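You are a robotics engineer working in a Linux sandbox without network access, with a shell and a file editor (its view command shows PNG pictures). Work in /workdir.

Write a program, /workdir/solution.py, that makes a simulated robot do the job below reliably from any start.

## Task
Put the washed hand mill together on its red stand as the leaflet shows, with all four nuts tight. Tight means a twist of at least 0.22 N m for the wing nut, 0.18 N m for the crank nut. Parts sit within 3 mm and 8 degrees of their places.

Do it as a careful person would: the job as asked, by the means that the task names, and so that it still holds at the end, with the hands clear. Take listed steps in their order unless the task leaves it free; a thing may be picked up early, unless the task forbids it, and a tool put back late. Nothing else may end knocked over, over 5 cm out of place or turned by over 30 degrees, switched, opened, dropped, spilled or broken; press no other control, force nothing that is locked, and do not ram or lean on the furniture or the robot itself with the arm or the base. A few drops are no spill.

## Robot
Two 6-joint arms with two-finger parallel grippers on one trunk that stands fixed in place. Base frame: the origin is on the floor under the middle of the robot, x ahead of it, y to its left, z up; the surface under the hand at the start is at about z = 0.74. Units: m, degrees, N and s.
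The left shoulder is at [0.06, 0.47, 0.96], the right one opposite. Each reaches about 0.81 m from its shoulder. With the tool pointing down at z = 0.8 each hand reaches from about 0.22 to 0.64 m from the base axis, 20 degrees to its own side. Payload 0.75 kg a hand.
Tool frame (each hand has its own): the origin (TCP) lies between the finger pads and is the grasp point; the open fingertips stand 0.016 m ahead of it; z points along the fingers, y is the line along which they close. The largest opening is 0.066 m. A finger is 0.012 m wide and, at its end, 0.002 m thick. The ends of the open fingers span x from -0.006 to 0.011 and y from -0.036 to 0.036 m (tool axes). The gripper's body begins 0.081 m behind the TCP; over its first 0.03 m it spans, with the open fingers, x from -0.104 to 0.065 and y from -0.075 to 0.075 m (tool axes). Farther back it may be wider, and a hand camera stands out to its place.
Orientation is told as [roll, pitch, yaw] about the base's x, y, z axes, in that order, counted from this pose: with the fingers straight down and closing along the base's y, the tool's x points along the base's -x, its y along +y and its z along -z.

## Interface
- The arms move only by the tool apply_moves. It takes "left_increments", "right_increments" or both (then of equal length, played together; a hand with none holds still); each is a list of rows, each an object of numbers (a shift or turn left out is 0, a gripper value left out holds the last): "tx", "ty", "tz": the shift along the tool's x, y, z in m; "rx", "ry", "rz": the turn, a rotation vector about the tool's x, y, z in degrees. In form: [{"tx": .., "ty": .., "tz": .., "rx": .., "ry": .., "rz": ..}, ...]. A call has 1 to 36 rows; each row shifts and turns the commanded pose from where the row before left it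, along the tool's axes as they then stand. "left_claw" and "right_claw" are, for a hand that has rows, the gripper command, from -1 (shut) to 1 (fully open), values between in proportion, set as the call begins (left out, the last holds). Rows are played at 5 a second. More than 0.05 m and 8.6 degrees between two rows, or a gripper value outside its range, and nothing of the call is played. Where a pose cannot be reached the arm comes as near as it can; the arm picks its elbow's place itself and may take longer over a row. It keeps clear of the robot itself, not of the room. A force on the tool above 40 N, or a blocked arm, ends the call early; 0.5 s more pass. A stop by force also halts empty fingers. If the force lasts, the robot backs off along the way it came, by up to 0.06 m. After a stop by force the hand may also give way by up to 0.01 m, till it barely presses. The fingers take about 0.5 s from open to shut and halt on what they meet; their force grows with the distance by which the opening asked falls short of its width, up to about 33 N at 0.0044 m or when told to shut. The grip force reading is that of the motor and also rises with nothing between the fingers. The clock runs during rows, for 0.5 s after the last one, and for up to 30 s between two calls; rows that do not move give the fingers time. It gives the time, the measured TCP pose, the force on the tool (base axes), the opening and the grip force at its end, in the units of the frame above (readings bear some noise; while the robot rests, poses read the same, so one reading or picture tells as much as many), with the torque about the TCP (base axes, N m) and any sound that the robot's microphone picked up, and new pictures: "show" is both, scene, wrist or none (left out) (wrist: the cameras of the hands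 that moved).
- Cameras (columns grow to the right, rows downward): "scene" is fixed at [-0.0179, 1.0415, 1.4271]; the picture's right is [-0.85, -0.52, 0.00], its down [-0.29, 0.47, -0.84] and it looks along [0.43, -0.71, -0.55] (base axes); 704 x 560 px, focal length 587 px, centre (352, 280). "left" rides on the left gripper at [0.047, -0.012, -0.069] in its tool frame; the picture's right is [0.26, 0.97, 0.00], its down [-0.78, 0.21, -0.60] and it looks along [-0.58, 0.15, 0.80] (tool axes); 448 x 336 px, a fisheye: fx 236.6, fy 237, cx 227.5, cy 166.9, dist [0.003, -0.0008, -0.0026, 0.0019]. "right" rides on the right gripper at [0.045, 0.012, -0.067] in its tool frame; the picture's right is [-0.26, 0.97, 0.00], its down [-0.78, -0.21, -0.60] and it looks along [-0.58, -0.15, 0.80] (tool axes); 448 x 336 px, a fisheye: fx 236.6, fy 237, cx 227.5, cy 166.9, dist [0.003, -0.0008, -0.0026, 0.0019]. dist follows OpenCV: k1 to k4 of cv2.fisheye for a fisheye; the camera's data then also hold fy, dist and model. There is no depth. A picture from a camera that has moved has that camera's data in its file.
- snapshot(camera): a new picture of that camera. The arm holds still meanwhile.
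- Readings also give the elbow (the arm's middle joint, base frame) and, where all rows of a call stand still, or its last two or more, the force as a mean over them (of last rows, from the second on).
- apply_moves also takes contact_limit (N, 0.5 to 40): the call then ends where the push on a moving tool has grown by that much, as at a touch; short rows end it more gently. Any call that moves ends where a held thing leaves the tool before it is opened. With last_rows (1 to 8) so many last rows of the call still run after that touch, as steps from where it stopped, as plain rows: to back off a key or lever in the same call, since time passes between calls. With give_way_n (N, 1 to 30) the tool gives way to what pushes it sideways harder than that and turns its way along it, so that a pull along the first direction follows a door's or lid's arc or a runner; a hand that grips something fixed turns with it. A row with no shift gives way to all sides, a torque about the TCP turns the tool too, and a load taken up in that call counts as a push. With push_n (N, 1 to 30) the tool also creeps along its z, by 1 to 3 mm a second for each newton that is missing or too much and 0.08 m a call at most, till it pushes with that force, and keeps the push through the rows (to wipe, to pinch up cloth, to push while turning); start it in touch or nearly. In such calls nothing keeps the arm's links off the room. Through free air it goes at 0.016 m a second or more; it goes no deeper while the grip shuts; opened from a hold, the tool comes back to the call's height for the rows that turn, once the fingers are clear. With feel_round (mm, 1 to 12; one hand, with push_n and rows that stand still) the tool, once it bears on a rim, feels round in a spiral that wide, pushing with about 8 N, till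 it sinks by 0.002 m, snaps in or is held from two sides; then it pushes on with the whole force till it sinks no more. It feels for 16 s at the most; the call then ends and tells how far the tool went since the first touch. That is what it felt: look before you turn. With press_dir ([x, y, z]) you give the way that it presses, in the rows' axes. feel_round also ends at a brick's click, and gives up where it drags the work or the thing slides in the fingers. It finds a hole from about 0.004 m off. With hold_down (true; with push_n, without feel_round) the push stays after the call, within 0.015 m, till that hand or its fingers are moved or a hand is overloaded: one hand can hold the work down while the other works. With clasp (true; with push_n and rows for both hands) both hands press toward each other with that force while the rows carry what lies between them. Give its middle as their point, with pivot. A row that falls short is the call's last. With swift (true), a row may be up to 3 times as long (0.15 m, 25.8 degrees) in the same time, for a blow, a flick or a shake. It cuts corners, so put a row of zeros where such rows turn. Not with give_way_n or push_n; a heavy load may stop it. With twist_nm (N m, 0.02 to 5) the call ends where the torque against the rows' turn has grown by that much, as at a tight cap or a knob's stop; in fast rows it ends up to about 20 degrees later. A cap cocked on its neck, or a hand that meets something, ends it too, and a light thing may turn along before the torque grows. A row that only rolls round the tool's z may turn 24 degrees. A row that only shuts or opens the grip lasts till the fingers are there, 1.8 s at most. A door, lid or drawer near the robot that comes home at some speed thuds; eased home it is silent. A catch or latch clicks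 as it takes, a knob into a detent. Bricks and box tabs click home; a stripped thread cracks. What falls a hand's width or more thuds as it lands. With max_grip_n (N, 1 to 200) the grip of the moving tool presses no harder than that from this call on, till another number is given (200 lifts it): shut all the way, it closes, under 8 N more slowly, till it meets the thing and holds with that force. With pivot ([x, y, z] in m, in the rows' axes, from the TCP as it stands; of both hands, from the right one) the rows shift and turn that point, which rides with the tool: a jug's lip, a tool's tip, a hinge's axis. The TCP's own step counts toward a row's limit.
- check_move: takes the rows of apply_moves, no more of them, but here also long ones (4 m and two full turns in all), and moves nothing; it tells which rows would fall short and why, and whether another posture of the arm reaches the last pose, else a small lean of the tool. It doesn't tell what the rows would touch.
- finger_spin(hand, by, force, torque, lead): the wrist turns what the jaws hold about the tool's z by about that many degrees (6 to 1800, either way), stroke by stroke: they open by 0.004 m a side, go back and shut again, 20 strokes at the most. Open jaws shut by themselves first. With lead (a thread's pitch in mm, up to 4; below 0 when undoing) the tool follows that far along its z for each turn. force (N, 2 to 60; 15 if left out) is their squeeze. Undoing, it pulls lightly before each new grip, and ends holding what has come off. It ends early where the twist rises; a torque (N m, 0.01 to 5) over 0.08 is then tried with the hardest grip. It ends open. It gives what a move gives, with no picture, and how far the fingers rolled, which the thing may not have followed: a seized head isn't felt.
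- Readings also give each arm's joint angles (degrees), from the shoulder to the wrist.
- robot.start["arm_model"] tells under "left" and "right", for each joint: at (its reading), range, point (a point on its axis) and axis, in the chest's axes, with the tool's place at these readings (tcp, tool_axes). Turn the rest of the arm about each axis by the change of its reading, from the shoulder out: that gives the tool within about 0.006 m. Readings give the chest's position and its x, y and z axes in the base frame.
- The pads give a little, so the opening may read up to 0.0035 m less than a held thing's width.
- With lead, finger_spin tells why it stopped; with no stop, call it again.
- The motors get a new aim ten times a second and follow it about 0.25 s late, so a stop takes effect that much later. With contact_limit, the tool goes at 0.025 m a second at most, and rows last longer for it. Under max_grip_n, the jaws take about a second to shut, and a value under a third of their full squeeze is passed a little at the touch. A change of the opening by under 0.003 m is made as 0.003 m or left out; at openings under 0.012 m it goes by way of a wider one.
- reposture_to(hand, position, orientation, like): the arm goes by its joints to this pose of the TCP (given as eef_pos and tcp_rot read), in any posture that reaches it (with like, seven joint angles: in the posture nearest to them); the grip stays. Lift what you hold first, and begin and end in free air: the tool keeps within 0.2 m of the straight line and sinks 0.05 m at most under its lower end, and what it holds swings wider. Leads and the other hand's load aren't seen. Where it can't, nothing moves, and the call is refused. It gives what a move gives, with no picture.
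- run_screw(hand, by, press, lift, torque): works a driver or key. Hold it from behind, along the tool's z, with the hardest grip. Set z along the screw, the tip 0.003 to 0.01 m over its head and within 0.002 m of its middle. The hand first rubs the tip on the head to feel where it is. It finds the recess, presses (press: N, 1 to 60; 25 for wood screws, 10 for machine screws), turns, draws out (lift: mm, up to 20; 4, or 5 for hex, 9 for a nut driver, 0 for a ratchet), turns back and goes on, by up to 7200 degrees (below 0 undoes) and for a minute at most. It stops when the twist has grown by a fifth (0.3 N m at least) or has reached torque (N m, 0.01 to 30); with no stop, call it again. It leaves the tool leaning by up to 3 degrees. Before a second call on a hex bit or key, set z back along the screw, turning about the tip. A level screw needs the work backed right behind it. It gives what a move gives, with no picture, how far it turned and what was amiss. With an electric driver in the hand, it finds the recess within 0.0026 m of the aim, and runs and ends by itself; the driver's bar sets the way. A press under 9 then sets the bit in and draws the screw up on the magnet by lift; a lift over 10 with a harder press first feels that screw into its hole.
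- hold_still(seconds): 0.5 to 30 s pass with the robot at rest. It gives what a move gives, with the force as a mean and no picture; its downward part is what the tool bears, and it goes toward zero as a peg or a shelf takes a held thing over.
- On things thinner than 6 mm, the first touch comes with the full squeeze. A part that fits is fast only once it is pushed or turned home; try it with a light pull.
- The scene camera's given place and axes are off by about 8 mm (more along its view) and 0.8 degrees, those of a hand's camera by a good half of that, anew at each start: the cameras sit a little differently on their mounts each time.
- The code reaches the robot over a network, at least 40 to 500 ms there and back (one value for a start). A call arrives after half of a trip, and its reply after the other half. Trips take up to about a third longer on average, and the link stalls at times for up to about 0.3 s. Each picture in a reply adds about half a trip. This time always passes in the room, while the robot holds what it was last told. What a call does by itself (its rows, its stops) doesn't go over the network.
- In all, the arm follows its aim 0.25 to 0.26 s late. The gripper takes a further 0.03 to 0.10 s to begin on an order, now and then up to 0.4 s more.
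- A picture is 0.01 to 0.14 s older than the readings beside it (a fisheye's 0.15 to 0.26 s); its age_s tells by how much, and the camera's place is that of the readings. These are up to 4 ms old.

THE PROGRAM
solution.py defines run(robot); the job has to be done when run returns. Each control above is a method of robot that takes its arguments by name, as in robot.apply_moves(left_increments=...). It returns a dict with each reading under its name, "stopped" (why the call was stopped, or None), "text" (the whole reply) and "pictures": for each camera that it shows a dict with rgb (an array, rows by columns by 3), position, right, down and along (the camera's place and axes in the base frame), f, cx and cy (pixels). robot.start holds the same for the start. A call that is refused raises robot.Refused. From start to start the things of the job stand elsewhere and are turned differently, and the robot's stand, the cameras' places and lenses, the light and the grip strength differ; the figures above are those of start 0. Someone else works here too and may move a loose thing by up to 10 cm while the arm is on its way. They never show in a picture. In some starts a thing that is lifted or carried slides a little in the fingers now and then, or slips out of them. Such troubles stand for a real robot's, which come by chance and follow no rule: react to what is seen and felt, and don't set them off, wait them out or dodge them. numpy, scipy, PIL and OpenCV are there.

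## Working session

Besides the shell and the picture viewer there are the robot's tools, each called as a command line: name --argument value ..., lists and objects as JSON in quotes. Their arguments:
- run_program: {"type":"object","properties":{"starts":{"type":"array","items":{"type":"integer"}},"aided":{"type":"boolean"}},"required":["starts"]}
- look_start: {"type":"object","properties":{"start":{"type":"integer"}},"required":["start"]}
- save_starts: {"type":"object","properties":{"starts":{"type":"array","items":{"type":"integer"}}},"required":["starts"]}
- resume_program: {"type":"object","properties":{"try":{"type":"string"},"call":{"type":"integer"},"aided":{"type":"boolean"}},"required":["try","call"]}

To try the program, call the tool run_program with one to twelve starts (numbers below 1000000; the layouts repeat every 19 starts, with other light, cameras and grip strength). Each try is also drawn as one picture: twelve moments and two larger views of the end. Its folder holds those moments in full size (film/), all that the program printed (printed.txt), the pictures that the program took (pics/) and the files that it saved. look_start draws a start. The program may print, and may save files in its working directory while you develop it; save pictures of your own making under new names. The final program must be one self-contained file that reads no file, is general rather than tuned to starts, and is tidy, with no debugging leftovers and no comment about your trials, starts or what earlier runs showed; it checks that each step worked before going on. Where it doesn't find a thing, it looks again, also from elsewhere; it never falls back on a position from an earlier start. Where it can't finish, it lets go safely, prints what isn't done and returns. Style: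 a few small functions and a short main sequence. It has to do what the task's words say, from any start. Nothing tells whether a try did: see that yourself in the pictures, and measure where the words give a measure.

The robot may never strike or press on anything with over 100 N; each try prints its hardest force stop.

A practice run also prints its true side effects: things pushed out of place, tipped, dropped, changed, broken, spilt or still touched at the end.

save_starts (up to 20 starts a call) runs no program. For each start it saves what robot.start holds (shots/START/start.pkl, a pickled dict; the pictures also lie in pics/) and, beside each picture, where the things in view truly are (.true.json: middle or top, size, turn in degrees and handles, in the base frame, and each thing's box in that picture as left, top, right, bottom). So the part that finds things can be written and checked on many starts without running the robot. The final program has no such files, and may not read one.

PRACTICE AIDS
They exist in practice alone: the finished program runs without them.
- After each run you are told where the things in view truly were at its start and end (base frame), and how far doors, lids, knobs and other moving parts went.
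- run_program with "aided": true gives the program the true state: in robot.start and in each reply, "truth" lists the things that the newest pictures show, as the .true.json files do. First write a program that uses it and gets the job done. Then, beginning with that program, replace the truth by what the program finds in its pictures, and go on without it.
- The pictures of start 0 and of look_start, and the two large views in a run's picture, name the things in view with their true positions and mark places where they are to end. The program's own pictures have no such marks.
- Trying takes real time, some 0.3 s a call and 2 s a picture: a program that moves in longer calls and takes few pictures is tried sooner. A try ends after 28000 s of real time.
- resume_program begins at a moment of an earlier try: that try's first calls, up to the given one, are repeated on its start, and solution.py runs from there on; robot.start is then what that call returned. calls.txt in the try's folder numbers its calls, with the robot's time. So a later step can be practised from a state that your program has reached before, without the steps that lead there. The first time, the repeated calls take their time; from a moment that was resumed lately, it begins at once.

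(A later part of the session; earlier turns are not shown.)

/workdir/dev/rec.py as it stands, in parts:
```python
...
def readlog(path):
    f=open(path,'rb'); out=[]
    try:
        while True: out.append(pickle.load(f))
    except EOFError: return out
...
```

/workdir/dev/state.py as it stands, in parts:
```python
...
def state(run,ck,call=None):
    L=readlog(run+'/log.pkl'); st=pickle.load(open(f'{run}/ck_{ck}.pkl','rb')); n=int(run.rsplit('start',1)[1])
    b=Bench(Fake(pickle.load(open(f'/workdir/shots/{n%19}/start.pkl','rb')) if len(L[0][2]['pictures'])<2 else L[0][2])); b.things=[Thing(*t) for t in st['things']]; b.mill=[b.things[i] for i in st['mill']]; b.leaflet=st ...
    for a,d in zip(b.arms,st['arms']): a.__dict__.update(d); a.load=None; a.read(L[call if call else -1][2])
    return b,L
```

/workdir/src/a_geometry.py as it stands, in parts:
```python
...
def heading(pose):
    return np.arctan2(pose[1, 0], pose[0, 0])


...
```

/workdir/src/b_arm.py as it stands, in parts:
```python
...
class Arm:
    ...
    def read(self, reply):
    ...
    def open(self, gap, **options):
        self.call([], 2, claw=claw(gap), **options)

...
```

```bash
cd /workdir; cat src/j_mill.py dev/harness.py dev/brief.sh dev/state.py dev/mock.py
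```

```text
# ---------------------------------------------------------------- the steps of the leaflet

ANY_TURN, SIXTHS = range(0, 360, 15), range(0, 360, 60)
PECKS = [(0, 0)] * 3 + [(r * np.cos(2.4 * k), r * np.sin(2.4 * k)) for k, r in enumerate(np.linspace(0.5, 2.2, 15) * MM)]


class Step:
    """A part's place. Heights are those of its underside over the stand's, in millimetres: at its seat, at the
    narrow gates on its way down, clear of everything, and how far it may be left to slide down by itself."""

    def __init__(self, name, seat, gates, clear, host='stand', turns=ANY_TURN, post=None, slide=0):
        self.name, self.host, self.turns, self.post, self.slide = name, host, turns, post, slide
        self.seat, self.gates, self.clear = seat * MM, np.array(gates) * MM, clear * MM

    def guide(self, mill):
        return next(thing for thing in mill if thing.name == self.host)

    def axis(self, mill, height):
        """The upright frame on the part's way down at this height."""
        stand, host = mill[0].pose, self.guide(mill).pose
        point = carry(host, (stand[2, 3] + height - host[2, 3]) * UP)
        if self.post is not None:
            point = carry(stand @ turn(self.post * DEG), (POST * MM, 0, height))
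        return shift(*point) @ turn(heading(host if self.host == 'shaft' else stand))

    def goals(self, mill):
        """The poses in which the part may be let go, and their costs."""
        seat, slides = self.axis(mill, self.seat), range(0, self.slide + 1, 4 if self.slide > 6 else 2)
        turns = self.turns
        if self.name == 'crank':
            turns = [wrap(heading(mill[0].pose) - 90 * DEG - heading(seat), 2 * np.pi) / DEG / 60]
            turns = [60 * round(turns[0])]
        return (np.array([shift(z=slide * MM) @ seat @ turn(angle * DEG) for angle in turns for slide in slides]),
                np.array([slide / 15 for _ in turns for slide in slides]))


STEPS = [
    Step('bush', 32, [50], 50, slide=6),
    Step('shaft', 34, [60], 60, 'bush', range(30, 390, 60)),
    Step('sweeper', 52, [186, 162], 186, 'shaft', SIXTHS, slide=48),
    Step('round plate', 75, [197, 173], 197, 'shaft', SIXTHS, slide=32),
    Step('auger', 93, [197, 173], 197, 'shaft', SIXTHS, slide=8),
    Step('guard', 44, [], 197, turns=[0], slide=20),
    *(Step('spacer', 60, [114], 114, post=post, slide=8) for post in (0, 120, 240)),
    Step('eared plate', 86, [114], 197, turns=[0, 120, 240], slide=16),
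    *(Step('buffer', 93, [114], 114, post=post, slide=4) for post in (0, 120, 240)),
    *(Step('wing nut', 102, [114], 114, post=post) for post in (0, 120, 240)),
    Step('hopper', 93, [105], 197, 'eared plate', slide=4),
    Step('crank', 173, [197, 185], 197, 'shaft'),
    Step('crank nut', 186.5, [197], 197, 'shaft'),
]


def best_transfer(bench, thing, grip, goals, costs, rise):
    plans = [(*plan_transfer(arm, thing, grip, goals, costs, rise, bench.things, bench.leaflet), arm) for arm in bench.arms]
    return min(plans, key=lambda plan: plan[0])


def direct_plan(bench, step, thing):
    return best_transfer(bench, thing, GRIPS[step.name], *step.goals(bench.mill), step.clear - step.seat + 10 * MM)


def stopovers(bench, step, thing, count=40):
    """Poses on free parts of the table from which a part is easy to take to its place, and their costs."""
    room = clearance(np.maximum(height_map(bench.things), bench.leaflet) == 0) - thing.shape.radius
    free = np.argwhere(((room > 8 * MM) & (clearance(bench.ground) > 25 * MM))[::10, ::10]) * 10
    points = np.c_[CORNER + free * CELL, np.full(len(free), TABLE + 20 * MM)]
    ends = np.array([thing.centre, step.axis(bench.mill, step.seat + 30 * MM)[:3, 3]])
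    there, onward = np.min([ease(arm, points) + ease(arm, ends)[:, None] for arm in bench.arms], 0)
    costs = onward + 2 * np.clip(1 - room[tuple(free.T)] / (60 * MM), 0, 1) ** 2
    tilts = np.arange(-24, 25, 12) * DEG if lean(thing.pose) > 30 * DEG else [0.0]
    stances = [turn(tilt, 0) @ shift(*-thing.shape.centre * (1, 1, 0)) for tilt in tilts]
    stances = [shift(z=TABLE - carry(stance, thing.shape.skin)[:, 2].min()) @ stance for stance in stances]
    pairs = [(shift(*points[k, :2]) @ turn(yaw) @ stance, costs[k] + (lean(stance) / (20 * DEG)) ** 2)
             for k in np.argsort(there + costs)[:count] for yaw in np.arange(0, 360, 30) * DEG for stance in stances]
    return map(np.array, zip(*pairs))


def upright(pose):
    return shift(*pose[:2, 3], TABLE) @ turn(heading(pose))


def ferry_plan(bench, step, thing, grip):
    """The best transfer to a stopover, with the cost of the way on from there counted in."""
    goals, costs = stopovers(bench, step, thing)
    best, pose = (np.inf,), thing.pose
    for _ in range(4):
        cost, hold, gap, goal, arm = best_transfer(bench, thing, grip, goals, costs, 30 * MM)
        if cost >= best[0]:
            break
        thing.pose = upright(goal)
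        onward = min(direct_plan(bench, step, thing)[0], 20)
        thing.pose = pose
        best = min(best, (cost + onward, hold, gap, goal, arm), key=lambda plan: plan[0])
        if onward < 2:
            break
        costs = costs + 2 * np.exp(-norm(goals[:, :3, 3] - goal[:3, 3], axis=1) / 0.05) * (1 + goals[:, :3, 0] @ goal[:3, 0])
    return best


def ferry(bench, step, thing):
    """Stands a part up, or brings it nearer, on a free spot of the table."""
    grip = WING_TIPS if thing.name == 'wing nut' and lean(thing.pose) > 30 * DEG else GRIPS[thing.name]
    cost, *plan = ferry_plan(bench, step, thing, grip)
    if not np.isfinite(cost):
        raise Trouble(f'the {thing.name} cannot be taken as it lies')
    hold, gap, goal, arm = plan
    say('ferry', thing.name, arm.side, cost, slant(thing.pose @ hold) / DEG, slant(goal @ hold) / DEG, lean(goal) / DEG, goal[:2, 3], gap)
    bench.take(arm, thing, grip, hold, gap)
    bench.travel(arm, shift(z=25 * MM) @ goal @ arm.hold)
    bench.see_load(arm, grip, spread(0.5, 0.3, 0.3, 1, 4, 1))
    arm.glide(shift(z=4 * MM) @ goal @ arm.hold)
    arm.glide(shift(z=-1.5 * MM) @ goal @ arm.hold, free=False)
    thing.pose = upright(arm.tool() @ inv(arm.hold))
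    bench.let_go(arm, grip, 40 * MM)


def look_down(bench, arm, grip, step, height):
    """Corrects the poses of the load and of the mill under it from one picture."""
    view, _ = bench.see_load(arm, grip, spread(0.5, 0.3, 0.3, 1, 2, 1))
    frame, host = step.axis(bench.mill, height), step.guide(bench.mill)
    move, _ = fit(bench.mill, [view], frame, spread(0.5, 0.5, 0.1, 0.003, 0.003, 0.05), [arm.load], 4)
    for thing in bench.mill:
        thing.pose = move @ thing.pose
    if step.host != 'stand':
        move, _ = fit([host], [view], host.pose, spread(0.5, 0.5, 0.01, 0.01, 0.01, 1), bench.others(host), 4)
        host.pose = move @ host.pose


def enter(bench, arm, grip, step, gate, angle, enough):
    """Dips the load at a gate, each time after a fresh look and later a little to one side, until it sinks in."""
    def lower(depth, offset=(0, 0)):
        arm.glide(shift(*offset) @ step.axis(bench.mill, gate - depth) @ turn(angle) @ arm.hold, 2.5 * MM, free=depth < 0)
        return step.axis(bench.mill, gate)[2, 3] - (arm.tool() @ inv(arm.hold))[2, 3]

    for offset in PECKS:
        lower(-5 * MM)
        look_down(bench, arm, grip, step, gate)
        lower(-2.5 * MM, offset)
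        depth = lower(4.5 * MM, offset)
        say('   peck', depth / MM, arm.reply[arm.side + '_force'])
        if depth > enough or depth > 1.2 * MM and lower(7 * MM) > enough:
            return
    raise Trouble(f'the {step.name} does not go into its place')


def check(bench, step, thing):
    """Makes sure from new pictures that a part sits in its place."""
    views = bench.peek(thing.centre, thing.shape.radius, 2)
    support = adjust(thing, views, spread(1, 1, 1, 0.3, 0.3, 1), bench.near(thing), 4)
    return support


def turning_range(arm, step, mill, angle):
    """The angles about its stud through which the hand can turn a held nut, in the order that tightens it."""
    angles = angle + np.arange(360, -361, -5) * DEG
    q = arm.joints(step.axis(mill, step.clear + 6 * MM) @ turn(angles) @ arm.hold)
    bad = np.flatnonzero(np.r_[True, ~(np.nan_to_num(strain(q[1:-1]), nan=9, posinf=9) < 3) | (abs(np.diff(q[:-1, 5])) > 1), True])
    middle = len(angles) // 2
    return angles[bad[bad < middle].max() + 1:bad[bad > middle].min()]


def wrench_posture(bench, step, nut, grip):
    """The arm, and its least tilted posture, for rolling the hand all round a nut on its stud."""
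    terrain = Terrain([thing for thing in bench.others(nut) if thing.name != 'buffer'], bench.leaflet)
    point = step.axis(bench.mill, step.seat) @ grip.point
    leans = [(turn(side) @ turn(tilt, 1) @ turn(-side), tilt) for tilt in np.arange(0, 27, 2) * DEG
             for side in np.arange(0, 360 if tilt else 1, 15) * DEG]
    best = (np.inf,)
    for arm, (lean, tilt) in itertools.product(bench.arms, leans):
        tool = shift(*point[:3, 3]) @ lean @ turn(np.pi, 1) @ shift(z=-grip.pinch[2, 3])
        q = arm.joints(shift(z=12 * MM) @ tool) * (1, 1, 1, 1, 1, 0)
        cost = np.nan_to_num(strain(q), nan=np.inf, posinf=np.inf) + tilt / (6 * DEG)
        if cost < best[0]:
            sweep = arm.joints(tool) * (1, 1, 1, 1, 1, 0) + np.arange(-165, 166, 10)[:, None] * DEG * ROLL
            room = terrain.arm_room(arm, sweep, np.vstack([BODY, both(FINGER_ROOT, SPIN_GAP)])).min()
            best = min(best, (cost + 4 * max(1 - room / (5 * MM), 0) + 100 * (room < 1 * MM), arm, lean), key=lambda b: b[0])
    say('wrench', best[0], best[1].side, np.arccos(best[2][2, 2]) / DEG)
    return best[1:]


def tighten(bench, step, nut, grip):
    """Turns a nut down its stud stroke by stroke until it resists with the wanted torque."""
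    arm, lean = wrench_posture(bench, step, nut, grip)
    stroke = 180 * DEG if nut.name == 'wing nut' else 300 * DEG
    for count in range(24):
        holds = shift(*(nut.pose @ grip.point)[:3, 3]) @ lean @ turn(heading(nut.pose) + np.array([0, np.pi])) @ turn(np.pi, 1)
        q = arm.joints(holds[0] @ shift(z=-grip.pinch[2, 3]))
        q[5] = wrap(q[5] + 75 * DEG, np.pi) - 75 * DEG if nut.name == 'wing nut' else -150 * DEG
        arm.roll(q[5] - arm.q[5], wait=2, claw=claw(SPIN_GAP))
        arm.settle(arm.tool(q), 1.2 * MM, 1.2 * MM)
        adjust(nut, [arm.look()], spread(0.02, 0.02, 1.5, 0.01, 0.01, 8), bench.near(nut))
        height = nut.pose[2, 3] - step.axis(bench.mill, step.seat)[2, 3]
        say('nut', height / MM, heading(nut.pose) / DEG, q[5] / DEG)
        arm.call([], 3, claw=-1, max_grip_n=200)
        start, end = arm.q[5], min(arm.q[5] + stroke, 167 * DEG)
        if height > 1.8 * MM * stroke / np.pi:
            arm.roll(end - start, twist_nm=0.2)
        while arm.q[5] < end - 3 * DEG and arm.twist() < TORQUE:
            arm.roll(min(end - arm.q[5], (TORQUE + 0.05 - arm.twist()) * 30 * DEG))
            say('  twist', arm.q[5] / DEG, arm.twist(), arm.gap)
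        nut.pose = nut.pose @ shift(z=-PITCH * (arm.q[5] - start) / (2 * np.pi)) @ turn(start - arm.q[5])
        if arm.twist() >= TORQUE:
            arm.roll(-arm.twist() * 6 * DEG)
            return arm
    raise Trouble(f'the {nut.name} does not get tight')


ROLL, SPIN_GAP, TORQUE, PITCH = np.eye(6)[5], 48 * MM, 0.45, 1.5 * MM


def install(bench, step):
    thing = next(thing for thing in bench.others(*bench.mill) if thing.name == step.name)
    bench.measure(thing)
    grip = GRIPS[step.name]
    for _ in range(3):
        cost, hold, gap, goal, arm = direct_plan(bench, step, thing)
        if cost < 3.5:
            break
        ferry(bench, step, thing)
        bench.measure(thing)
    say('plan', step.name, arm.side, cost, slant(goal @ hold) / DEG if hold is not None else 0, gap)
    angle, release = heading(goal) - heading(step.axis(bench.mill, 0)), goal[2, 3] - bench.mill[0].pose[2, 3]
    bench.take(arm, thing, grip, hold, gap)
    if 'nut' in step.name:
        angles = turning_range(arm, step, bench.mill, angle)
        angle = angles[0]
        say('range', len(angles) * 5)
    bench.travel(arm, step.axis(bench.mill, step.clear + 12 * MM) @ turn(angle) @ arm.hold)
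    for gate in step.gates:
        enter(bench, arm, grip, step, gate, angle, 2.2 * MM if 'nut' in step.name else 3.5 * MM)
    if 'nut' in step.name:
        checkpoint(bench, 'entered', angles=angles)
        arm.follow(arm.joints(step.axis(bench.mill, step.clear - 7 * MM) @ turn(angles) @ arm.hold), free=False)
        thing.pose = step.axis(bench.mill, step.clear - 5 * MM) @ turn(angles[-1])
        say('started', ((arm.tool() @ inv(arm.hold))[:3, 3] - thing.pose[:3, 3]) / MM, arm.twist())
        arm.load = None
        arm = tighten(bench, step, thing, grip)
        arm.open(SPIN_GAP)
        arm.glide(shift(z=30 * MM) @ arm.tool(), 10 * MM)
    else:
        arm.glide(step.axis(bench.mill, release) @ turn(angle) @ arm.hold, free=False)
        thing.pose = step.axis(bench.mill, step.seat) @ turn(angle)
        bench.let_go(arm, grip, max(step.clear - release, 20 * MM) + 10 * MM)
    bench.mill.append(thing)
    check(bench, step, thing)
    say('placed', six(between(step.axis(bench.mill, step.seat) @ turn(angle), thing.pose)))
exec(open('/workdir/dev/rec.py').read()); load_src(globals())
np.set_printoptions(precision=2,suppress=True,linewidth=200,formatter={'float':lambda x:'%.2f'%x})
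import re,traceback,inspect
START=int(re.search(r'start(\d+)',os.getcwd()).group(1)) if 'start' in os.getcwd() else 0
ROBOT=None; SHOTS=[]
def six(v): return np.r_[v[:3]/MM,v[3:]/DEG]
LOG=open('say.txt','w')
def say(*a): print(f'[{ROBOT.n if ROBOT else 0}]',*['%.3g'%x if isinstance(x,float) else x for x in a],flush=True,file=LOG)
def checkpoint(bench,tag,**extra):
    st=dict(things=[(t.name,t.pose) for t in bench.things],mill=[bench.things.index(t) for t in bench.mill],leaflet=bench.leaflet,ground=bench.ground,extra=extra,
      arms=[dict(error=a.error,lead=a.lead,doubt=a.doubt,order=a.order,mount=a.mount,wood=a.wood,hold=a.hold,load=bench.things.index(a.load) if a.load else None) for a in bench.arms])
    pickle.dump(st,open(f'ck_{ROBOT.n}.pkl','wb')); say('checkpoint',tag)
def dev_bench(robot,ck=None,dog=3000):
    global ROBOT; watchdog(dog); ROBOT=robot=Rec(robot)
    if ck:
        st=pickle.load(open(ck,'rb')); robot.n=int(re.search(r'ck_(\d+)',ck).group(1)); s0=pickle.load(open(f'/workdir/shots/{START}/start.pkl','rb'))
        robot.start={**robot.start,'pictures':s0['pictures']}; b=Bench(robot); b.things=[Thing(*t) for t in st['things']]; b.mill=[b.things[i] for i in st['mill']]; b.leaflet=st['leaflet']; b.ground=st['ground']; b.extra=st['extra']
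        for a,d in zip(b.arms,st['arms']): a.__dict__.update(d); a.load=None if d['load'] is None else b.things[d['load']]
        return b
    b=Bench(robot); E=pickle.load(open(rundir(START)+'/err.pkl','rb')); W=pickle.load(open('/workdir/tmp/woods.pkl','rb'))[START]
    for a in b.arms: a.error=E[a.side]; a.wood=W[a.side]
    F,b.leaflet=pickle.load(open(f'/workdir/tmp/found{START}.pkl','rb')); b.things=[Thing(*f) for f in F]; b.mill=b.things[:1]; b.ground=hull(height_map(b.things))
    for a in b.arms: a.follow([parking(a)])
    return b
_fit=fit; VERBOSE=[True]
def fit(things,views,frame,leeway,others=(),reach=6):
    move,s=_fit(things,views,frame,leeway,others,reach); who=sys._getframe(1).f_code.co_name
    if VERBOSE[0] and who not in('best_turn',) and not any(f.function=='find' for f in inspect.stack(0)[:6]) and not(who=='adjust' and sys._getframe(2).f_code.co_name=='weigh' and reach==6):
        say('   fit',who,things[-1].name,len(views),'sup %.2f'%s,six(between(frame,move@frame)))
        T=[Thing(t.name,move@t.pose) for t in things]
        for v in views[:2]: SHOTS.append(label(draw(v,T,260,others,rad=min(max(T[0].shape.radius*1.3,0.022),0.09),dot=11),f'{ROBOT.n if ROBOT else 0} {who} {s:.2f}'))
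    return move,s
def flush_shots(name='shots'):
    for k in range(0,len(SHOTS),24): save(f'{name}{k//24}.png',sheet(SHOTS[k:k+24],6))
_glide=Arm.glide
def glide(self,pose,*a,**k):
    h=self.tool(); _glide(self,pose,*a,**k); T=self.tool(); tip=lambda P:carry(P,TIP*UP)
    if VERBOSE[0]: say('   glide',(tip(pose)-tip(h))/MM,'miss',(tip(T)-tip(pose))/MM,'%.1fdeg'%(norm(between(T,pose)[3:])/DEG))
Arm.glide=glide

def guarded(f):
    def run(robot):
        try: f(robot)
        except Exception: say(traceback.format_exc()); print('FAILED',traceback.format_exc().splitlines()[-1])
        finally: flush_shots()
    return run
#!/bin/bash
grep -v "^\[[0-9]*\]    \(fit\|glide\)\|^ \|^$\|checkpoint" $1/say.txt | cut -c1-${2:-130} | awk '/ peck /{printf "p%s ",$3;next} /\] nut /{printf "n%.1f ",$3;next} / twist /{printf "t%.2f ",$4;next} {print}'
exec(open('/workdir/dev/rec.py').read()); load_src(globals())
np.set_printoptions(precision=1,suppress=True,linewidth=200)
def state(run,ck,call=None):
    L=readlog(run+'/log.pkl'); st=pickle.load(open(f'{run}/ck_{ck}.pkl','rb')); n=int(run.rsplit('start',1)[1])
    b=Bench(Fake(pickle.load(open(f'/workdir/shots/{n%19}/start.pkl','rb')) if len(L[0][2]['pictures'])<2 else L[0][2])); b.things=[Thing(*t) for t in st['things']]; b.mill=[b.things[i] for i in st['mill']]; b.leaflet=st['leaflet']; b.ground=st['ground']
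    for a,d in zip(b.arms,st['arms']): a.__dict__.update(d); a.load=None; a.read(L[call if call else -1][2])
    return b,L
import sys,pickle,os,json,numpy as np
exec(open('/workdir/dev/rec.py').read()); G={}; load_src(G,'b')
from scipy.spatial.transform import Rotation as Rot
class Mock:
    Refused=ValueError
    def __init__(s,n):
        s.start=pickle.load(open(f'/workdir/shots/{n}/start.pkl','rb')); s.start['truth']=json.load(open(f'/workdir/shots/{n}/pics/000_scene.true.json'))['things']
        s.A={h:G['Arm'](s,h) for h in('left','right')}; s.P={h:G['chain'](a.q) for h,a in s.A.items()}; s.n=0; s.pics=0; s.rows=0
    def apply_moves(s,**k):
        s.n+=1; r=dict(s.start); s.pics+= 'show' in k
        for h in s.P:
            for w in k.get(h+'_increments',[]):
                v=np.array([w.get(a,0) for a in('tx','ty','tz','rx','ry','rz')]); assert np.linalg.norm(v[:3])<=0.05 and np.linalg.norm(v[3:])<=8.6,v
                s.P[h]=s.P[h]@G['motion'](np.r_[v[:3],np.radians(v[3:])]); s.rows+=1
            T=s.A[h].shoulder@s.P[h]; r[h+'_eef_pos']=T[:3,3]; r[h+'_tcp_rot']=Rot.from_matrix((T@G['turn'](np.pi,1))[:3,:3]).as_euler('xyz',degrees=True)
            q=np.degrees(G['unchain'](s.P[h])); q[[0,3,5]]*=-s.A[h].outward; r[h+'_joint angles']=np.insert(q,2,0)
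        return r
    def __getattr__(s,n): return lambda **k: s.apply_moves()
os.chdir('/workdir/tmp'); g={}; exec(open('/workdir/solution.py').read(),g); m=Mock(int(sys.argv[1])); g['run'](m); print('calls',m.n,'pics',m.pics,'rows',m.rows)
```

```bash
cd /workdir; cat dev/rec.py; ls runs/019_start0 runs/019_start0/film | head -60; grep -n "crank nut" runs/019_start0/say.txt | head; sed -n '/plan crank nut/,$p' runs/019_start0/say.txt | cut -c1-140 | grep -v glide | head -90
```

```text
# development helpers: loads the modules, logs replies, watchdog
sys_=__import__("sys"); sys_.path.insert(0,"/workdir/dev")
import glob,pickle,signal,time,sys,os
def load_src(g,upto='z'):
    for f in sorted(glob.glob('/workdir/src/*.py')):
        if os.path.basename(f)[0]<=upto: exec(compile(open(f).read(),f,'exec'),g)
def watchdog(sec):
    def _dog(*a): raise RuntimeError('watchdog')
    signal.signal(signal.SIGALRM,_dog); signal.alarm(sec)
class Rec:
    def __init__(s,robot,name='log.pkl'):
        s.robot=robot; s.start=robot.start; s.Refused=robot.Refused; s.f=open(name,'wb'); s.n=0; s.note(('start',{},robot.start)); s.truth=robot.start.get('truth')
    def note(s,x): pickle.dump(x,s.f); s.f.flush()
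    def __getattr__(s,n):
        def f(**k):
            r=getattr(s.robot,n)(**k); s.n+=1; s.note((n,k,dict(r))); s.last=r
            return r
        return f
def readlog(path):
    f=open(path,'rb'); out=[]
    try:
        while True: out.append(pickle.load(f))
    except EOFError: return out
class Fake:
    def __init__(s,start): s.start=start; s.Refused=ValueError
def rowvec(w): return np.array([w.get(a,0) for a in('tx','ty','tz')]+[w.get(a,0)*DEG for a in('rx','ry','rz')])
def survey_of(path):
    L=readlog(path); rb=Fake(L[0][2]); arms={s:Arm(rb,s) for s in('left','right')}; views=[]
    for k,e in enumerate(L):
        if e[0]=='view': a=arms[e[1]]; a.read(L[k-1][2]); v=View(a); v.truth=L[k-1][2].get('truth'); views.append(v)
    return arms,views
def rundir(n): return glob.glob(f'/workdir/runs/00[89]_start{n}')[0]
def cal_of(n):
    arms,views=survey_of(rundir(n)+'/log.pkl'); E=pickle.load(open(rundir(n)+'/err.pkl','rb'))
    for s,a in arms.items(): a.error=E[s]; a.wood=wood_colour([v for v in views if v.arm is a])
    for v in views: v.pose=v.arm.camera(v.q,v.arm.error)
    return arms,views
from util import sheet,save,plots
NAMES={'flanged bush':'bush','mill shaft':'shaft','meal sweeper':'sweeper','round grinding plate':'round plate','feed auger':'auger','guard ring':'guard','three-eared grinding plate':'eared plate','brass spacer':'spacer','rubber buffer':'buffer','mill hopper':'hopper','mill crank':'crank','wing nut':'wing nut'}
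def truth_of(views):
    T={}
    for v in views:
        for t in v.truth or []:
            n=NAMES.get(t['name'],t['name'])
            if not any(k[0]==n and norm(np.subtract(k[1],t['centre']))<0.004 for k in T): T[(n,tuple(t['centre']))]=t
    return [(k[0],np.array(k[1]),t) for k,t in T.items()]
def draw(v,things,size=300,others=(),c=None,rad=None,dot=14):
    c=things[0].centre if c is None else c; rad=rad or things[0].shape.radius*1.25; u=v.project(c); s=size/(2*rad/norm(c-v.eye)*237)
    M=np.array([[s,0,size/2-u[0]*s],[0,s,size/2-u[1]*s]]); im=cv2.warpAffine(v.rgb,M,(size,size),flags=cv2.INTER_CUBIC)
    for k,t in enumerate(things):
        P=visible_edges([t],v,[o for o in [*things,*others] if o is not t])[0]
        for x in (v.project(P)-u)*s+size/2: cv2.circle(im,(int(x[0]*16),int(x[1]*16)),dot,[(0,255,255),(255,0,255),(0,255,0)][k%3],-1,cv2.LINE_AA,4)
    return im
def label(im,t): cv2.putText(im,str(t),(3,13),0,0.45,(0,0,0),3,cv2.LINE_AA); cv2.putText(im,str(t),(3,13),0,0.45,(255,255,255),1,cv2.LINE_AA); return im
runs/019_start0:
calls.txt
ck_437.pkl
ck_539.pkl
ck_581.pkl
ck_674.pkl
ck_713.pkl
ck_809.pkl
ck_831.pkl
ck_875.pkl
ck_913.pkl
film
film.png
log.pkl
pics
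printed.txt
say.txt
shots0.png
shots1.png
shots2.png
shots3.png
shots4.png
shots5.png
solution.py

runs/019_start0/film:
00_955s.png
01_1063s.png
02_1119s.png
03_1248s.png
04_1389s.png
05_1466s.png
06_1630s.png
07_1718s.png
08_1905s.png
09_2112s.png
10_2223s.png
11_2347s.png
378:[878]    fit adjust crank nut 2 sup 0.72 [0.12 -0.02 0.09 -0.00 -0.00 1.26]
379:[878] ferry crank nut right 0.106 8.03 8 0 [0.34 0.03] 0.0494
380:[880]    fit take crank nut 1 sup 0.74 [0.08 0.37 0.00 -0.00 -0.00 0.08]
386:[887]    fit see_load crank nut 1 sup 0.60 [-0.37 0.20 0.15 0.00 0.37 0.75]
388:[889]    fit see_load crank nut 1 sup 0.65 [-0.15 0.04 0.12 -0.13 2.62 0.06]
389:[891]    fit see_load crank nut 1 sup 0.64 [-0.05 -0.01 0.11 0.00 0.21 0.02]
393:[898]    fit adjust crank nut 2 sup 0.73 [-0.03 0.03 0.03 -0.00 0.00 3.96]
394:[898] plan crank nut left 0.000416 0 0.0494
395:[900]    fit take crank nut 1 sup 0.71 [0.03 -0.24 -0.02 -0.00 0.00 0.06]
399:[905]    fit see_load crank nut 1 sup 0.58 [-0.32 0.79 0.15 0.63 0.19 -0.51]
[898] plan crank nut left 0.000416 0 0.0494
[900]    fit take crank nut 1 sup 0.71 [0.03 -0.24 -0.02 -0.00 0.00 0.06]
[905]    fit see_load crank nut 1 sup 0.58 [-0.32 0.79 0.15 0.63 0.19 -0.51]
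[907]    fit see_load crank nut 1 sup 0.56 [-0.08 0.10 0.13 0.33 0.92 -0.03]
[907] range 335
[911]    fit see_load crank nut 1 sup 0.60 [-0.15 -0.09 0.04 -0.12 3.05 -0.01]
[911]    fit look_down crank 1 sup 0.47 [0.52 -0.53 -0.11 0.00 0.00 0.00]
[911]    fit look_down shaft 1 sup 0.58 [-1.36 0.85 0.00 -0.00 -0.00 -0.05]
[913]    peck 3.39 [0.9, -0.9, 9.0]
[913] checkpoint entered
[915] started [0.69 -1.48 0.40] 0.00176
[915] wrench 0 left 0
[919]    fit adjust crank nut 1 sup 0.40 [0.00 -0.01 0.74 0.00 -0.00 -11.70]
[919] nut 6.24 -94.6 -150
[925]    fit adjust crank nut 1 sup 0.28 [0.01 -0.01 3.16 0.00 0.00 -28.15]
[925] nut 8.16 -62.1 -150
[931]    fit adjust crank nut 1 sup 0.27 [0.04 -0.00 0.40 0.00 0.00 -38.63]
[931] nut 7.31 -40.1 -150
[936]    fit adjust crank nut 1 sup 0.29 [-0.00 0.01 1.45 0.00 -0.00 12.30]
[936] nut 7.51 32.5 -150
[943]    fit adjust crank nut 1 sup 0.54 [-0.01 -0.00 -1.54 0.00 -0.00 5.69]
[943] nut 4.73 98.8 -150
[947]    fit adjust crank nut 1 sup 0.40 [-0.01 -0.00 2.59 0.00 -0.00 -10.55]
[947] nut 6.07 149 -150
[951]    fit adjust crank nut 1 sup 0.37 [-0.00 0.01 1.04 -0.00 0.00 25.92]
[951] nut 5.86 -125 -150
[955]    fit adjust crank nut 1 sup 0.27 [-0.00 -0.00 1.51 0.00 0.00 0.52]
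[955] nut 6.12 -64 -150
[959]    fit adjust crank nut 1 sup 0.31 [0.02 -0.00 -0.34 0.00 0.00 -28.36]
[959] nut 4.53 -31.7 -150
[964]    fit adjust crank nut 1 sup 0.30 [-0.00 -0.00 1.11 0.00 -0.00 2.81]
[964] nut 4.39 32.1 -150
[971]    fit adjust crank nut 1 sup 0.28 [-0.00 0.00 0.33 0.00 -0.00 -0.98]
[971] nut 3.47 91.8 -150
[976]    fit adjust crank nut 1 sup 0.33 [-0.00 0.00 1.42 0.00 -0.00 -4.26]
[976] nut 3.65 148 -150
[981]    fit adjust crank nut 1 sup 0.40 [0.01 -0.01 -0.22 0.00 -0.00 -21.27]
[981] nut 2.18 -173 -150
[983]   twist -136 0.0999 0.0303
[984]   twist -124 0.05 0.0303
[985]   twist -110 0.0701 0.0303
[986]   twist -97.6 0.06 0.0303
[987]   twist -84.2 0.02 0.0303
[988]   twist -70.1 0.09 0.0303
[989]   twist -57.4 0.01 0.0303
[990]   twist -42.7 0.0301 0.0303
[991]   twist -28.5 0.00994 0.0303
[992]   twist -13.9 -0.0198 0.0303
[993]   twist 1.79 -0.0199 0.0303
[994]   twist 17.3 -0.0105 0.0303
[995]   twist 32.4 0.0599 0.0303
[996]   twist 46 -0.00999 0.0303
[997]   twist 61.2 -0.0401 0.0303
[998]   twist 77.4 -0.0195 0.0303
[999]   twist 93 0.0301 0.0303
[1000]   twist 107 0.000196 0.0303
[1001]   twist 122 0.0103 0.0303
[1002]   twist 137 0.05 0.0303
[1003]   twist 150 -0.00998 0.0303
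[1006]    fit adjust crank nut 1 sup 0.38 [0.01 -0.01 0.98 0.00 0.00 -28.60]
[1006] nut 1.91 -141 -150
[1008]   twist -136 0.12 0.0303
[1009]   twist -124 0.13 0.0303
[1010]   twist -114 0.07 0.0303
[1011]   twist -101 0.0798 0.0303
[1012]   twist -88.2 0.12 0.0303
[1013]   twist -76.5 0.0401 0.0303
[1014]   twist -62.8 0.12 0.0303
[1015]   twist -51.1 0.0901 0.0303
[1016]   twist -38.6 0.0607 0.0301
[1017]   twist -25.8 0.131 0.0301
[1018]   twist -14.8 0.13 0.0301
[1019]   twist -3.82 0.11 0.0301
[1020]   twist 7.77 0.13 0.0301
[1021]   twist 19 0.12 0.0301
[1022]   twist 30.4 0.14 0.0301
[1023]   twist 41.4 0.0996 0.0301
[1024]   twist 53.2 0.11 0.0301
[1025]   twist 64.8 0.14 0.0301
[1026]   twist 76 0.0699 0.0301
[1027]   twist 88.5 0.12 0.0303
[1028]   twist 100 0.0598 0.0304
[1029]   twist 113 0.0698 0.0304
[1030]   twist 126 0.11 0.0304
[1031]   twist 138 0.0699 0.0304
[1032]   twist 149 0.11 0.0304
[1036]    fit adjust crank nut 1 sup 0.45 [-0.01 -0.00 1.89 0.00 -0.00 -3.02]
[1036] nut 2.55 -83.7 -150
[1038]   twist -136 0.131 0.0307
[1039]   twist -125 0.12 0.0307
```

View /workdir/runs/019_start0/film.png

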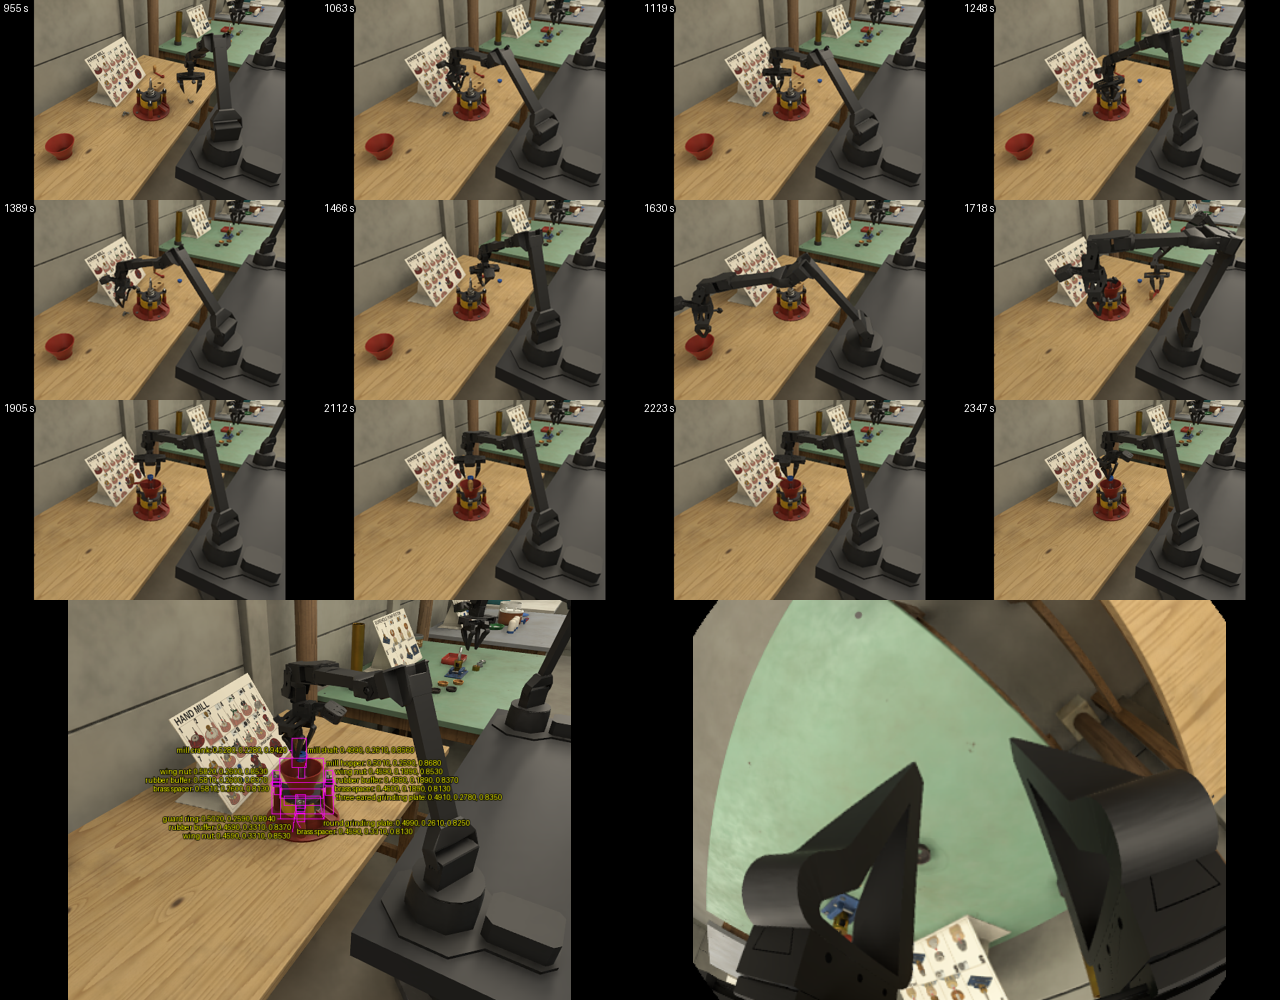

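View /workdir/runs/019_start0/shots5.png

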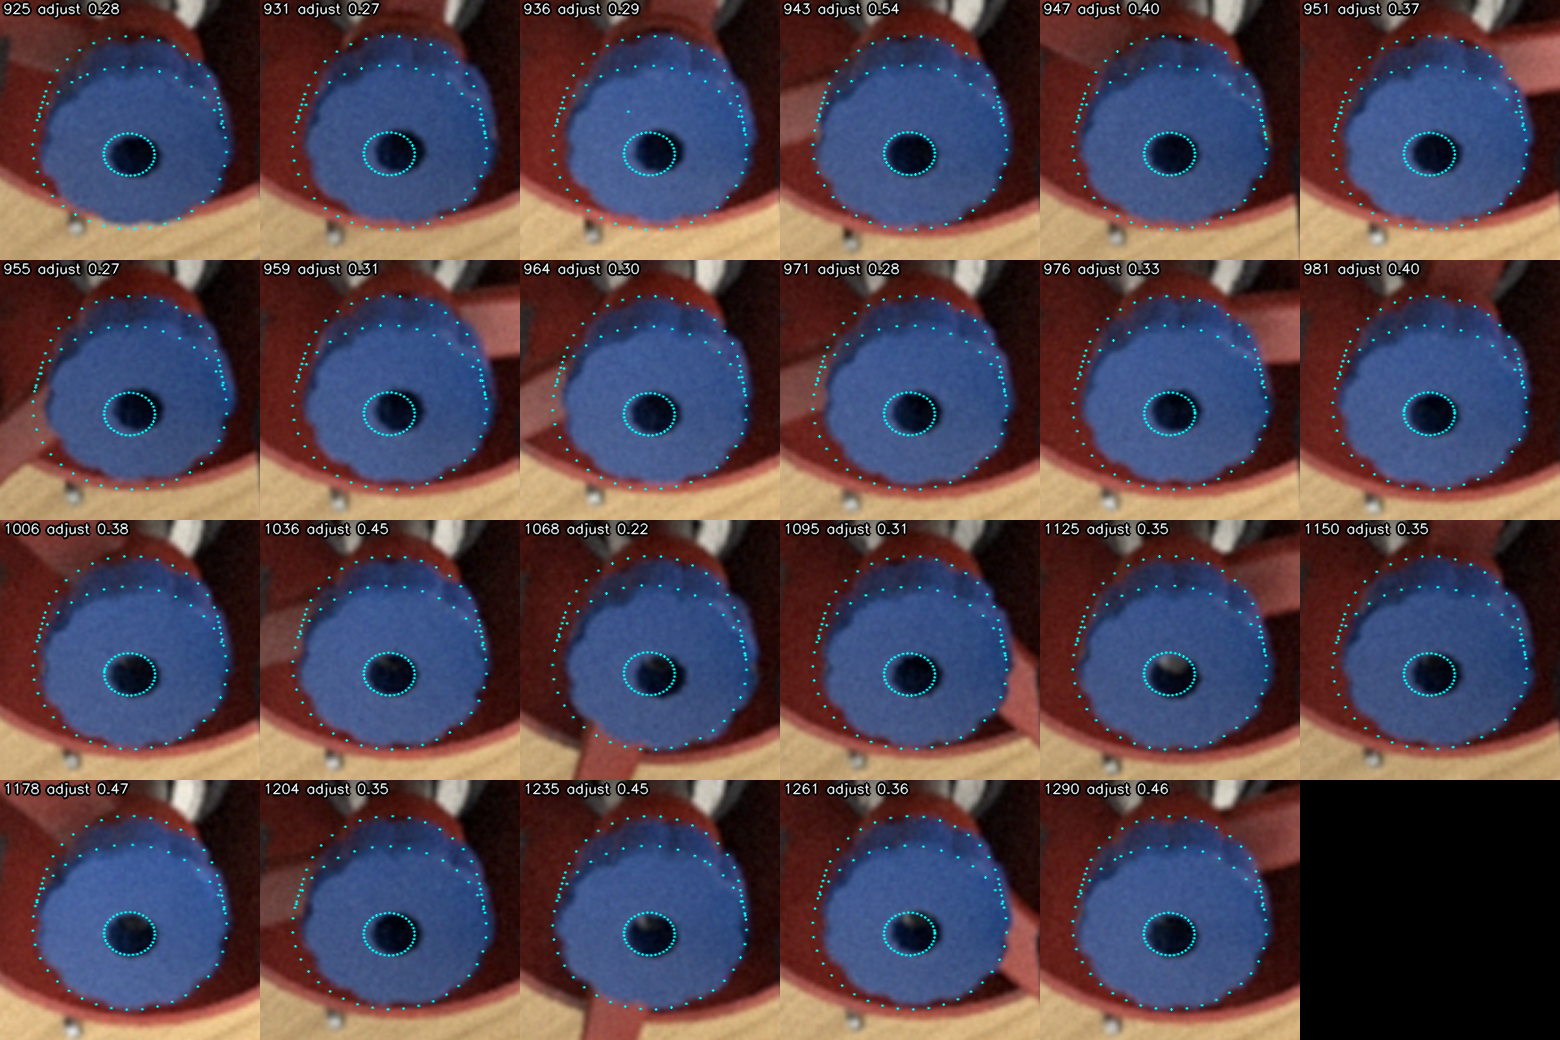

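```bash
cd /workdir; ls tmp/*.png pics | head -80; ls runs/019_start0/pics | wc -l; cat runs/019_start0/printed.txt | tail -40
```

```text
tmp/a.png
tmp/b.png
tmp/leaf.png
tmp/sc0.png
tmp/sc1.png
tmp/sc2.png
tmp/sc3.png
tmp/sc4.png
tmp/shots0.png

pics:
282
FAILED <run_path>.Trouble: the crank nut does not get tight
```

View /workdir/tmp/leaf.png

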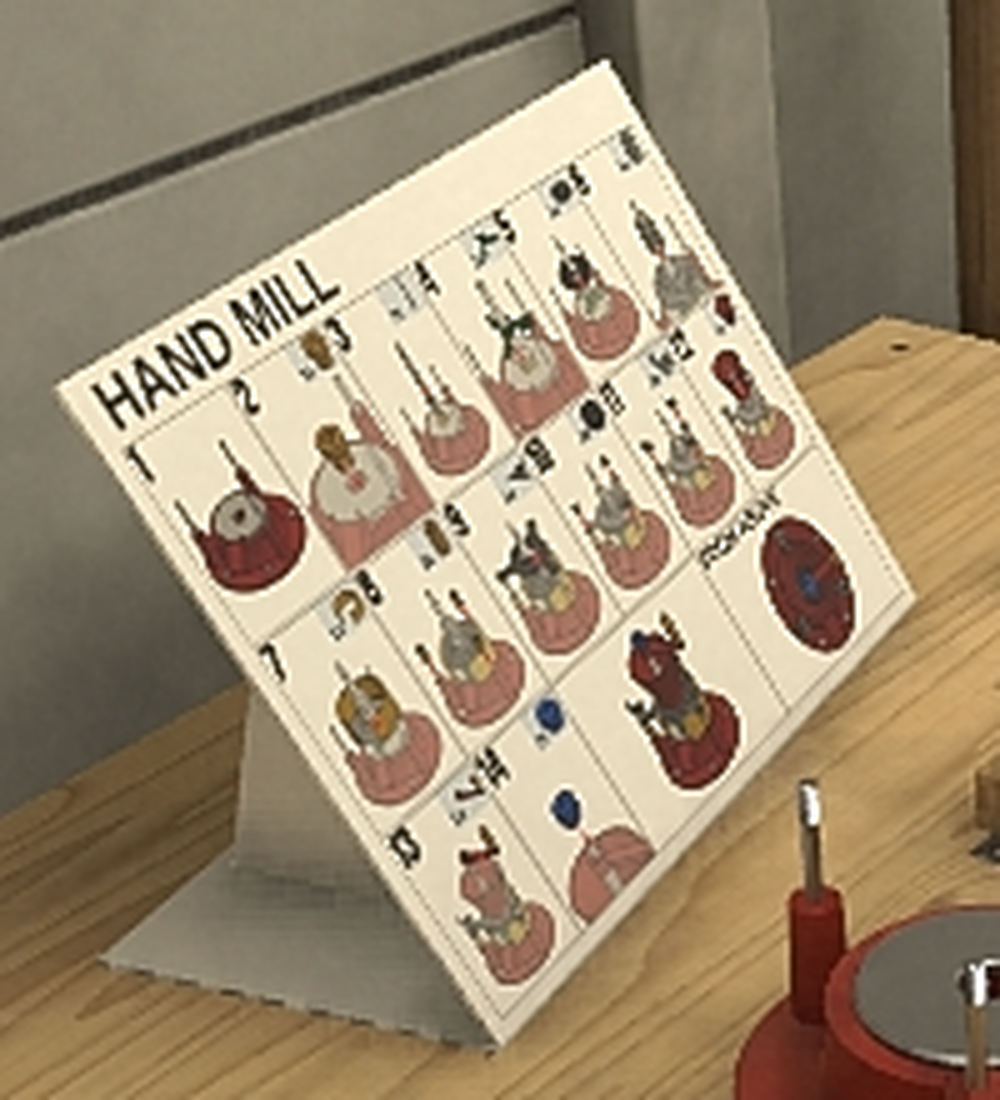

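```bash
cd /workdir; cat > tmp/k1.py <<'E'
exec(open('/workdir/dev/state.py').read())
s=pickle.load(open('/workdir/shots/0/start.pkl','rb'))
for j in s['arm_model']['right']['joints'] if 'joints' in s['arm_model']['right'] else [s['arm_model']['right']]: print(j)
for n in range(19):
    F,_=pickle.load(open(f'/workdir/tmp/found{n}.pkl','rb')); p=F[0][1]
    print(n,p[:2,3]*1000,heading(p)/DEG,'R %.3f L %.3f'%(norm(p[:2,3]-(0.06,-0.47)),norm(p[:2,3]-(0.06,0.47))))
L=readlog('runs/019_start0/log.pkl')
for k in list(range(982,1004,3))+list(range(1007,1034,3))+list(range(1037,1066,3)):
    r=L[k-422][2]; print(k,r['left_force'],r['left_moment'],np.array(r['left_eef_pos'])*1000,r['left_joint angles'][-1],r['left_grip_force'])
E
OMP_NUM_THREADS=1 python3 tmp/k1.py
```

```text
{'at': [53.05, 21.6, 0.0, 65.12, 0.02, 94.34, 52.74], 'range': [[-175.0, 175.0], [-104.0, 70.0], [0.0, 0.0], [2.0, 178.0], [-175.0, 175.0], [-105.0, 126.0], [-175.0, 175.0]], 'point': [[0.06, -0.47, -0.0481], [0.06, -0.47, 0.0], [0.06, -0.47, 0.0], [0.1597, -0.3375, 0.257], [0.2797, -0.1779, 0.2684], [0.3397, -0.0981, 0.2742], [0.3385, -0.0997, 0.1694]], 'axis': [[0.0, 0.0, 1.0], [-0.7992, 0.6011, 0.0], [0.0, 0.0, 0.0], [-0.7992, 0.6011, 0.0], [0.6001, 0.7979, 0.0572], [-0.7992, 0.6011, 0.0003], [-0.0114, -0.0145, -0.9998]], 'slides': [False, False, False, False, False, False, False], 'tcp': [0.3375, -0.101, 0.0745], 'tool_axes': [[-0.9999, -0.0047, 0.0106], [-0.0048, 0.9999, -0.0145], [-0.0106, -0.0145, -0.9998]]}
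0 [498.  262.8] 0.24583198278029939 R 0.854 L 0.485
1 [447.6 261.1] 0.29990755516010553 R 0.827 L 0.440
2 [453.  255.7] -0.6216624658240666 R 0.825 L 0.448
3 [450.  359.3] 0.00435133298294331 R 0.916 L 0.405
4 [452.9 160.2] -0.23954729243924322 R 0.743 L 0.500
5 [454.6 160.2] -0.1082940558554342 R 0.744 L 0.502
6 [504.  212.6] 0.22213088180814375 R 0.814 L 0.513
7 [457.3 358.1] -0.3247746610821761 R 0.918 L 0.413
8 [451.2 161.7] -0.03684634420738037 R 0.743 L 0.498
9 [452.7 -41.5] -0.32319003684053943 R 0.581 L 0.645
10 [447.4 260.5] -0.15229132602720324 R 0.827 L 0.440
11 [449.3 257.7] 0.23506673011266718 R 0.825 L 0.443
12 [447.  260.8] 0.22244806955271945 R 0.827 L 0.440
13 [441.7 164.2] 0.6603906429298916 R 0.740 L 0.489
14 [448.2 165.3] 0.6612750219278408 R 0.745 L 0.494
15 [502.2 208.3] -0.4248223760502689 R 0.810 L 0.514
16 [447.9 159.4] -0.1908003247060847 R 0.739 L 0.497
17 [495.9 214.9] 0.30010679392996187 R 0.812 L 0.505
18 [453.1 257.3] -0.22334162197983168 R 0.827 L 0.447
982 [0.7, -0.9, 0.7] [-0.09, -0.16, 0.01] [499.7 259.  951.9] 150.0 32.8
985 [0.9, -1.0, -0.3] [-0.06, -0.11, 0.07] [499.8 258.8 951.9] 110.4 33.2
988 [2.5, -1.5, 0.5] [-0.04, 0.05, 0.09] [499.7 258.7 951.9] 70.1 32.7
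991 [0.5, -1.7, -3.4] [-0.07, -0.04, 0.01] [499.6 258.9 952. ] 28.5 32.8
994 [1.7, -0.9, -2.2] [-0.01, 0.13, -0.01] [499.8 259.7 952.1] -17.3 32.9
997 [-0.1, -0.8, -0.1] [0.02, 0.03, -0.04] [500.3 260.  951.7] -61.2 33.5
1000 [3.2, -1.0, 0.0] [-0.08, -0.05, 0.0] [500.3 260.1 951.8] -106.9 32.7
1003 [3.2, -1.5, -1.7] [-0.02, 0.0, -0.01] [500.3 259.9 951.9] -149.8 32.8
1007 [0.9, -0.2, 5.7] [0.08, 0.14, 0.0] [501.1 258.2 949.4] 150.0 33.5
1010 [-2.8, 0.7, 2.3] [-0.02, 0.02, 0.07] [500.5 257.5 949.2] 113.6 32.9
1013 [-0.8, 0.9, 2.9] [0.08, 0.15, 0.04] [500.  257.5 949.2] 76.5 32.7
1016 [-1.8, 1.3, 1.5] [0.11, 0.07, 0.06] [499.8 258.  949.2] 38.6 32.5
1019 [-2.2, 0.5, 6.5] [0.02, -0.01, 0.11] [500.4 258.8 949. ] 3.8 33.0
1022 [0.2, -0.2, 5.0] [-0.06, 0.13, 0.14] [500.5 258.6 949. ] -30.4 33.1
1025 [-1.4, 0.6, 7.2] [-0.06, 0.23, 0.14] [500.4 258.7 948.9] -64.8 32.6
1028 [-0.2, 2.1, 2.0] [-0.11, -0.11, 0.06] [500.9 259.4 948.9] -100.2 32.8
1031 [-0.3, 0.1, 6.6] [-0.03, 0.05, 0.07] [501.  259.5 948.7] -138.1 33.1
1037 [-1.2, -0.6, 1.4] [-0.04, 0.14, 0.02] [499.8 258.7 949.9] 150.0 32.7
1040 [-0.6, 1.2, 2.9] [-0.1, -0.18, 0.09] [499.4 258.3 949.5] 114.3 33.2
1043 [-1.5, 0.2, 6.0] [0.1, 0.08, 0.14] [499.1 257.9 948.6] 76.0 33.1
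1046 [-2.0, 1.1, 7.0] [0.04, 0.03, 0.13] [499.3 258.2 948.6] 41.0 32.8
1049 [0.3, 0.3, 5.4] [-0.02, 0.06, 0.13] [499.4 258.4 948.7] 7.2 33.2
1052 [0.9, 0.5, 5.0] [0.0, 0.09, 0.12] [499.4 258.5 948.7] -28.6 33.4
1055 [-1.7, 0.3, 4.3] [-0.02, 0.1, 0.09] [499.4 259.  948.5] -63.7 33.4
1058 [0.3, 0.2, 6.2] [-0.01, 0.07, 0.1] [500.1 259.5 948.7] -100.0 33.0
1061 [0.5, -1.4, 5.8] [0.05, -0.11, 0.11] [500.4 259.2 948.7] -134.4 32.6
1064 [-0.2, -0.4, 0.8] [0.01, 0.07, 0.0] [499.2 259.1 948.1] 148.7 0.0
```

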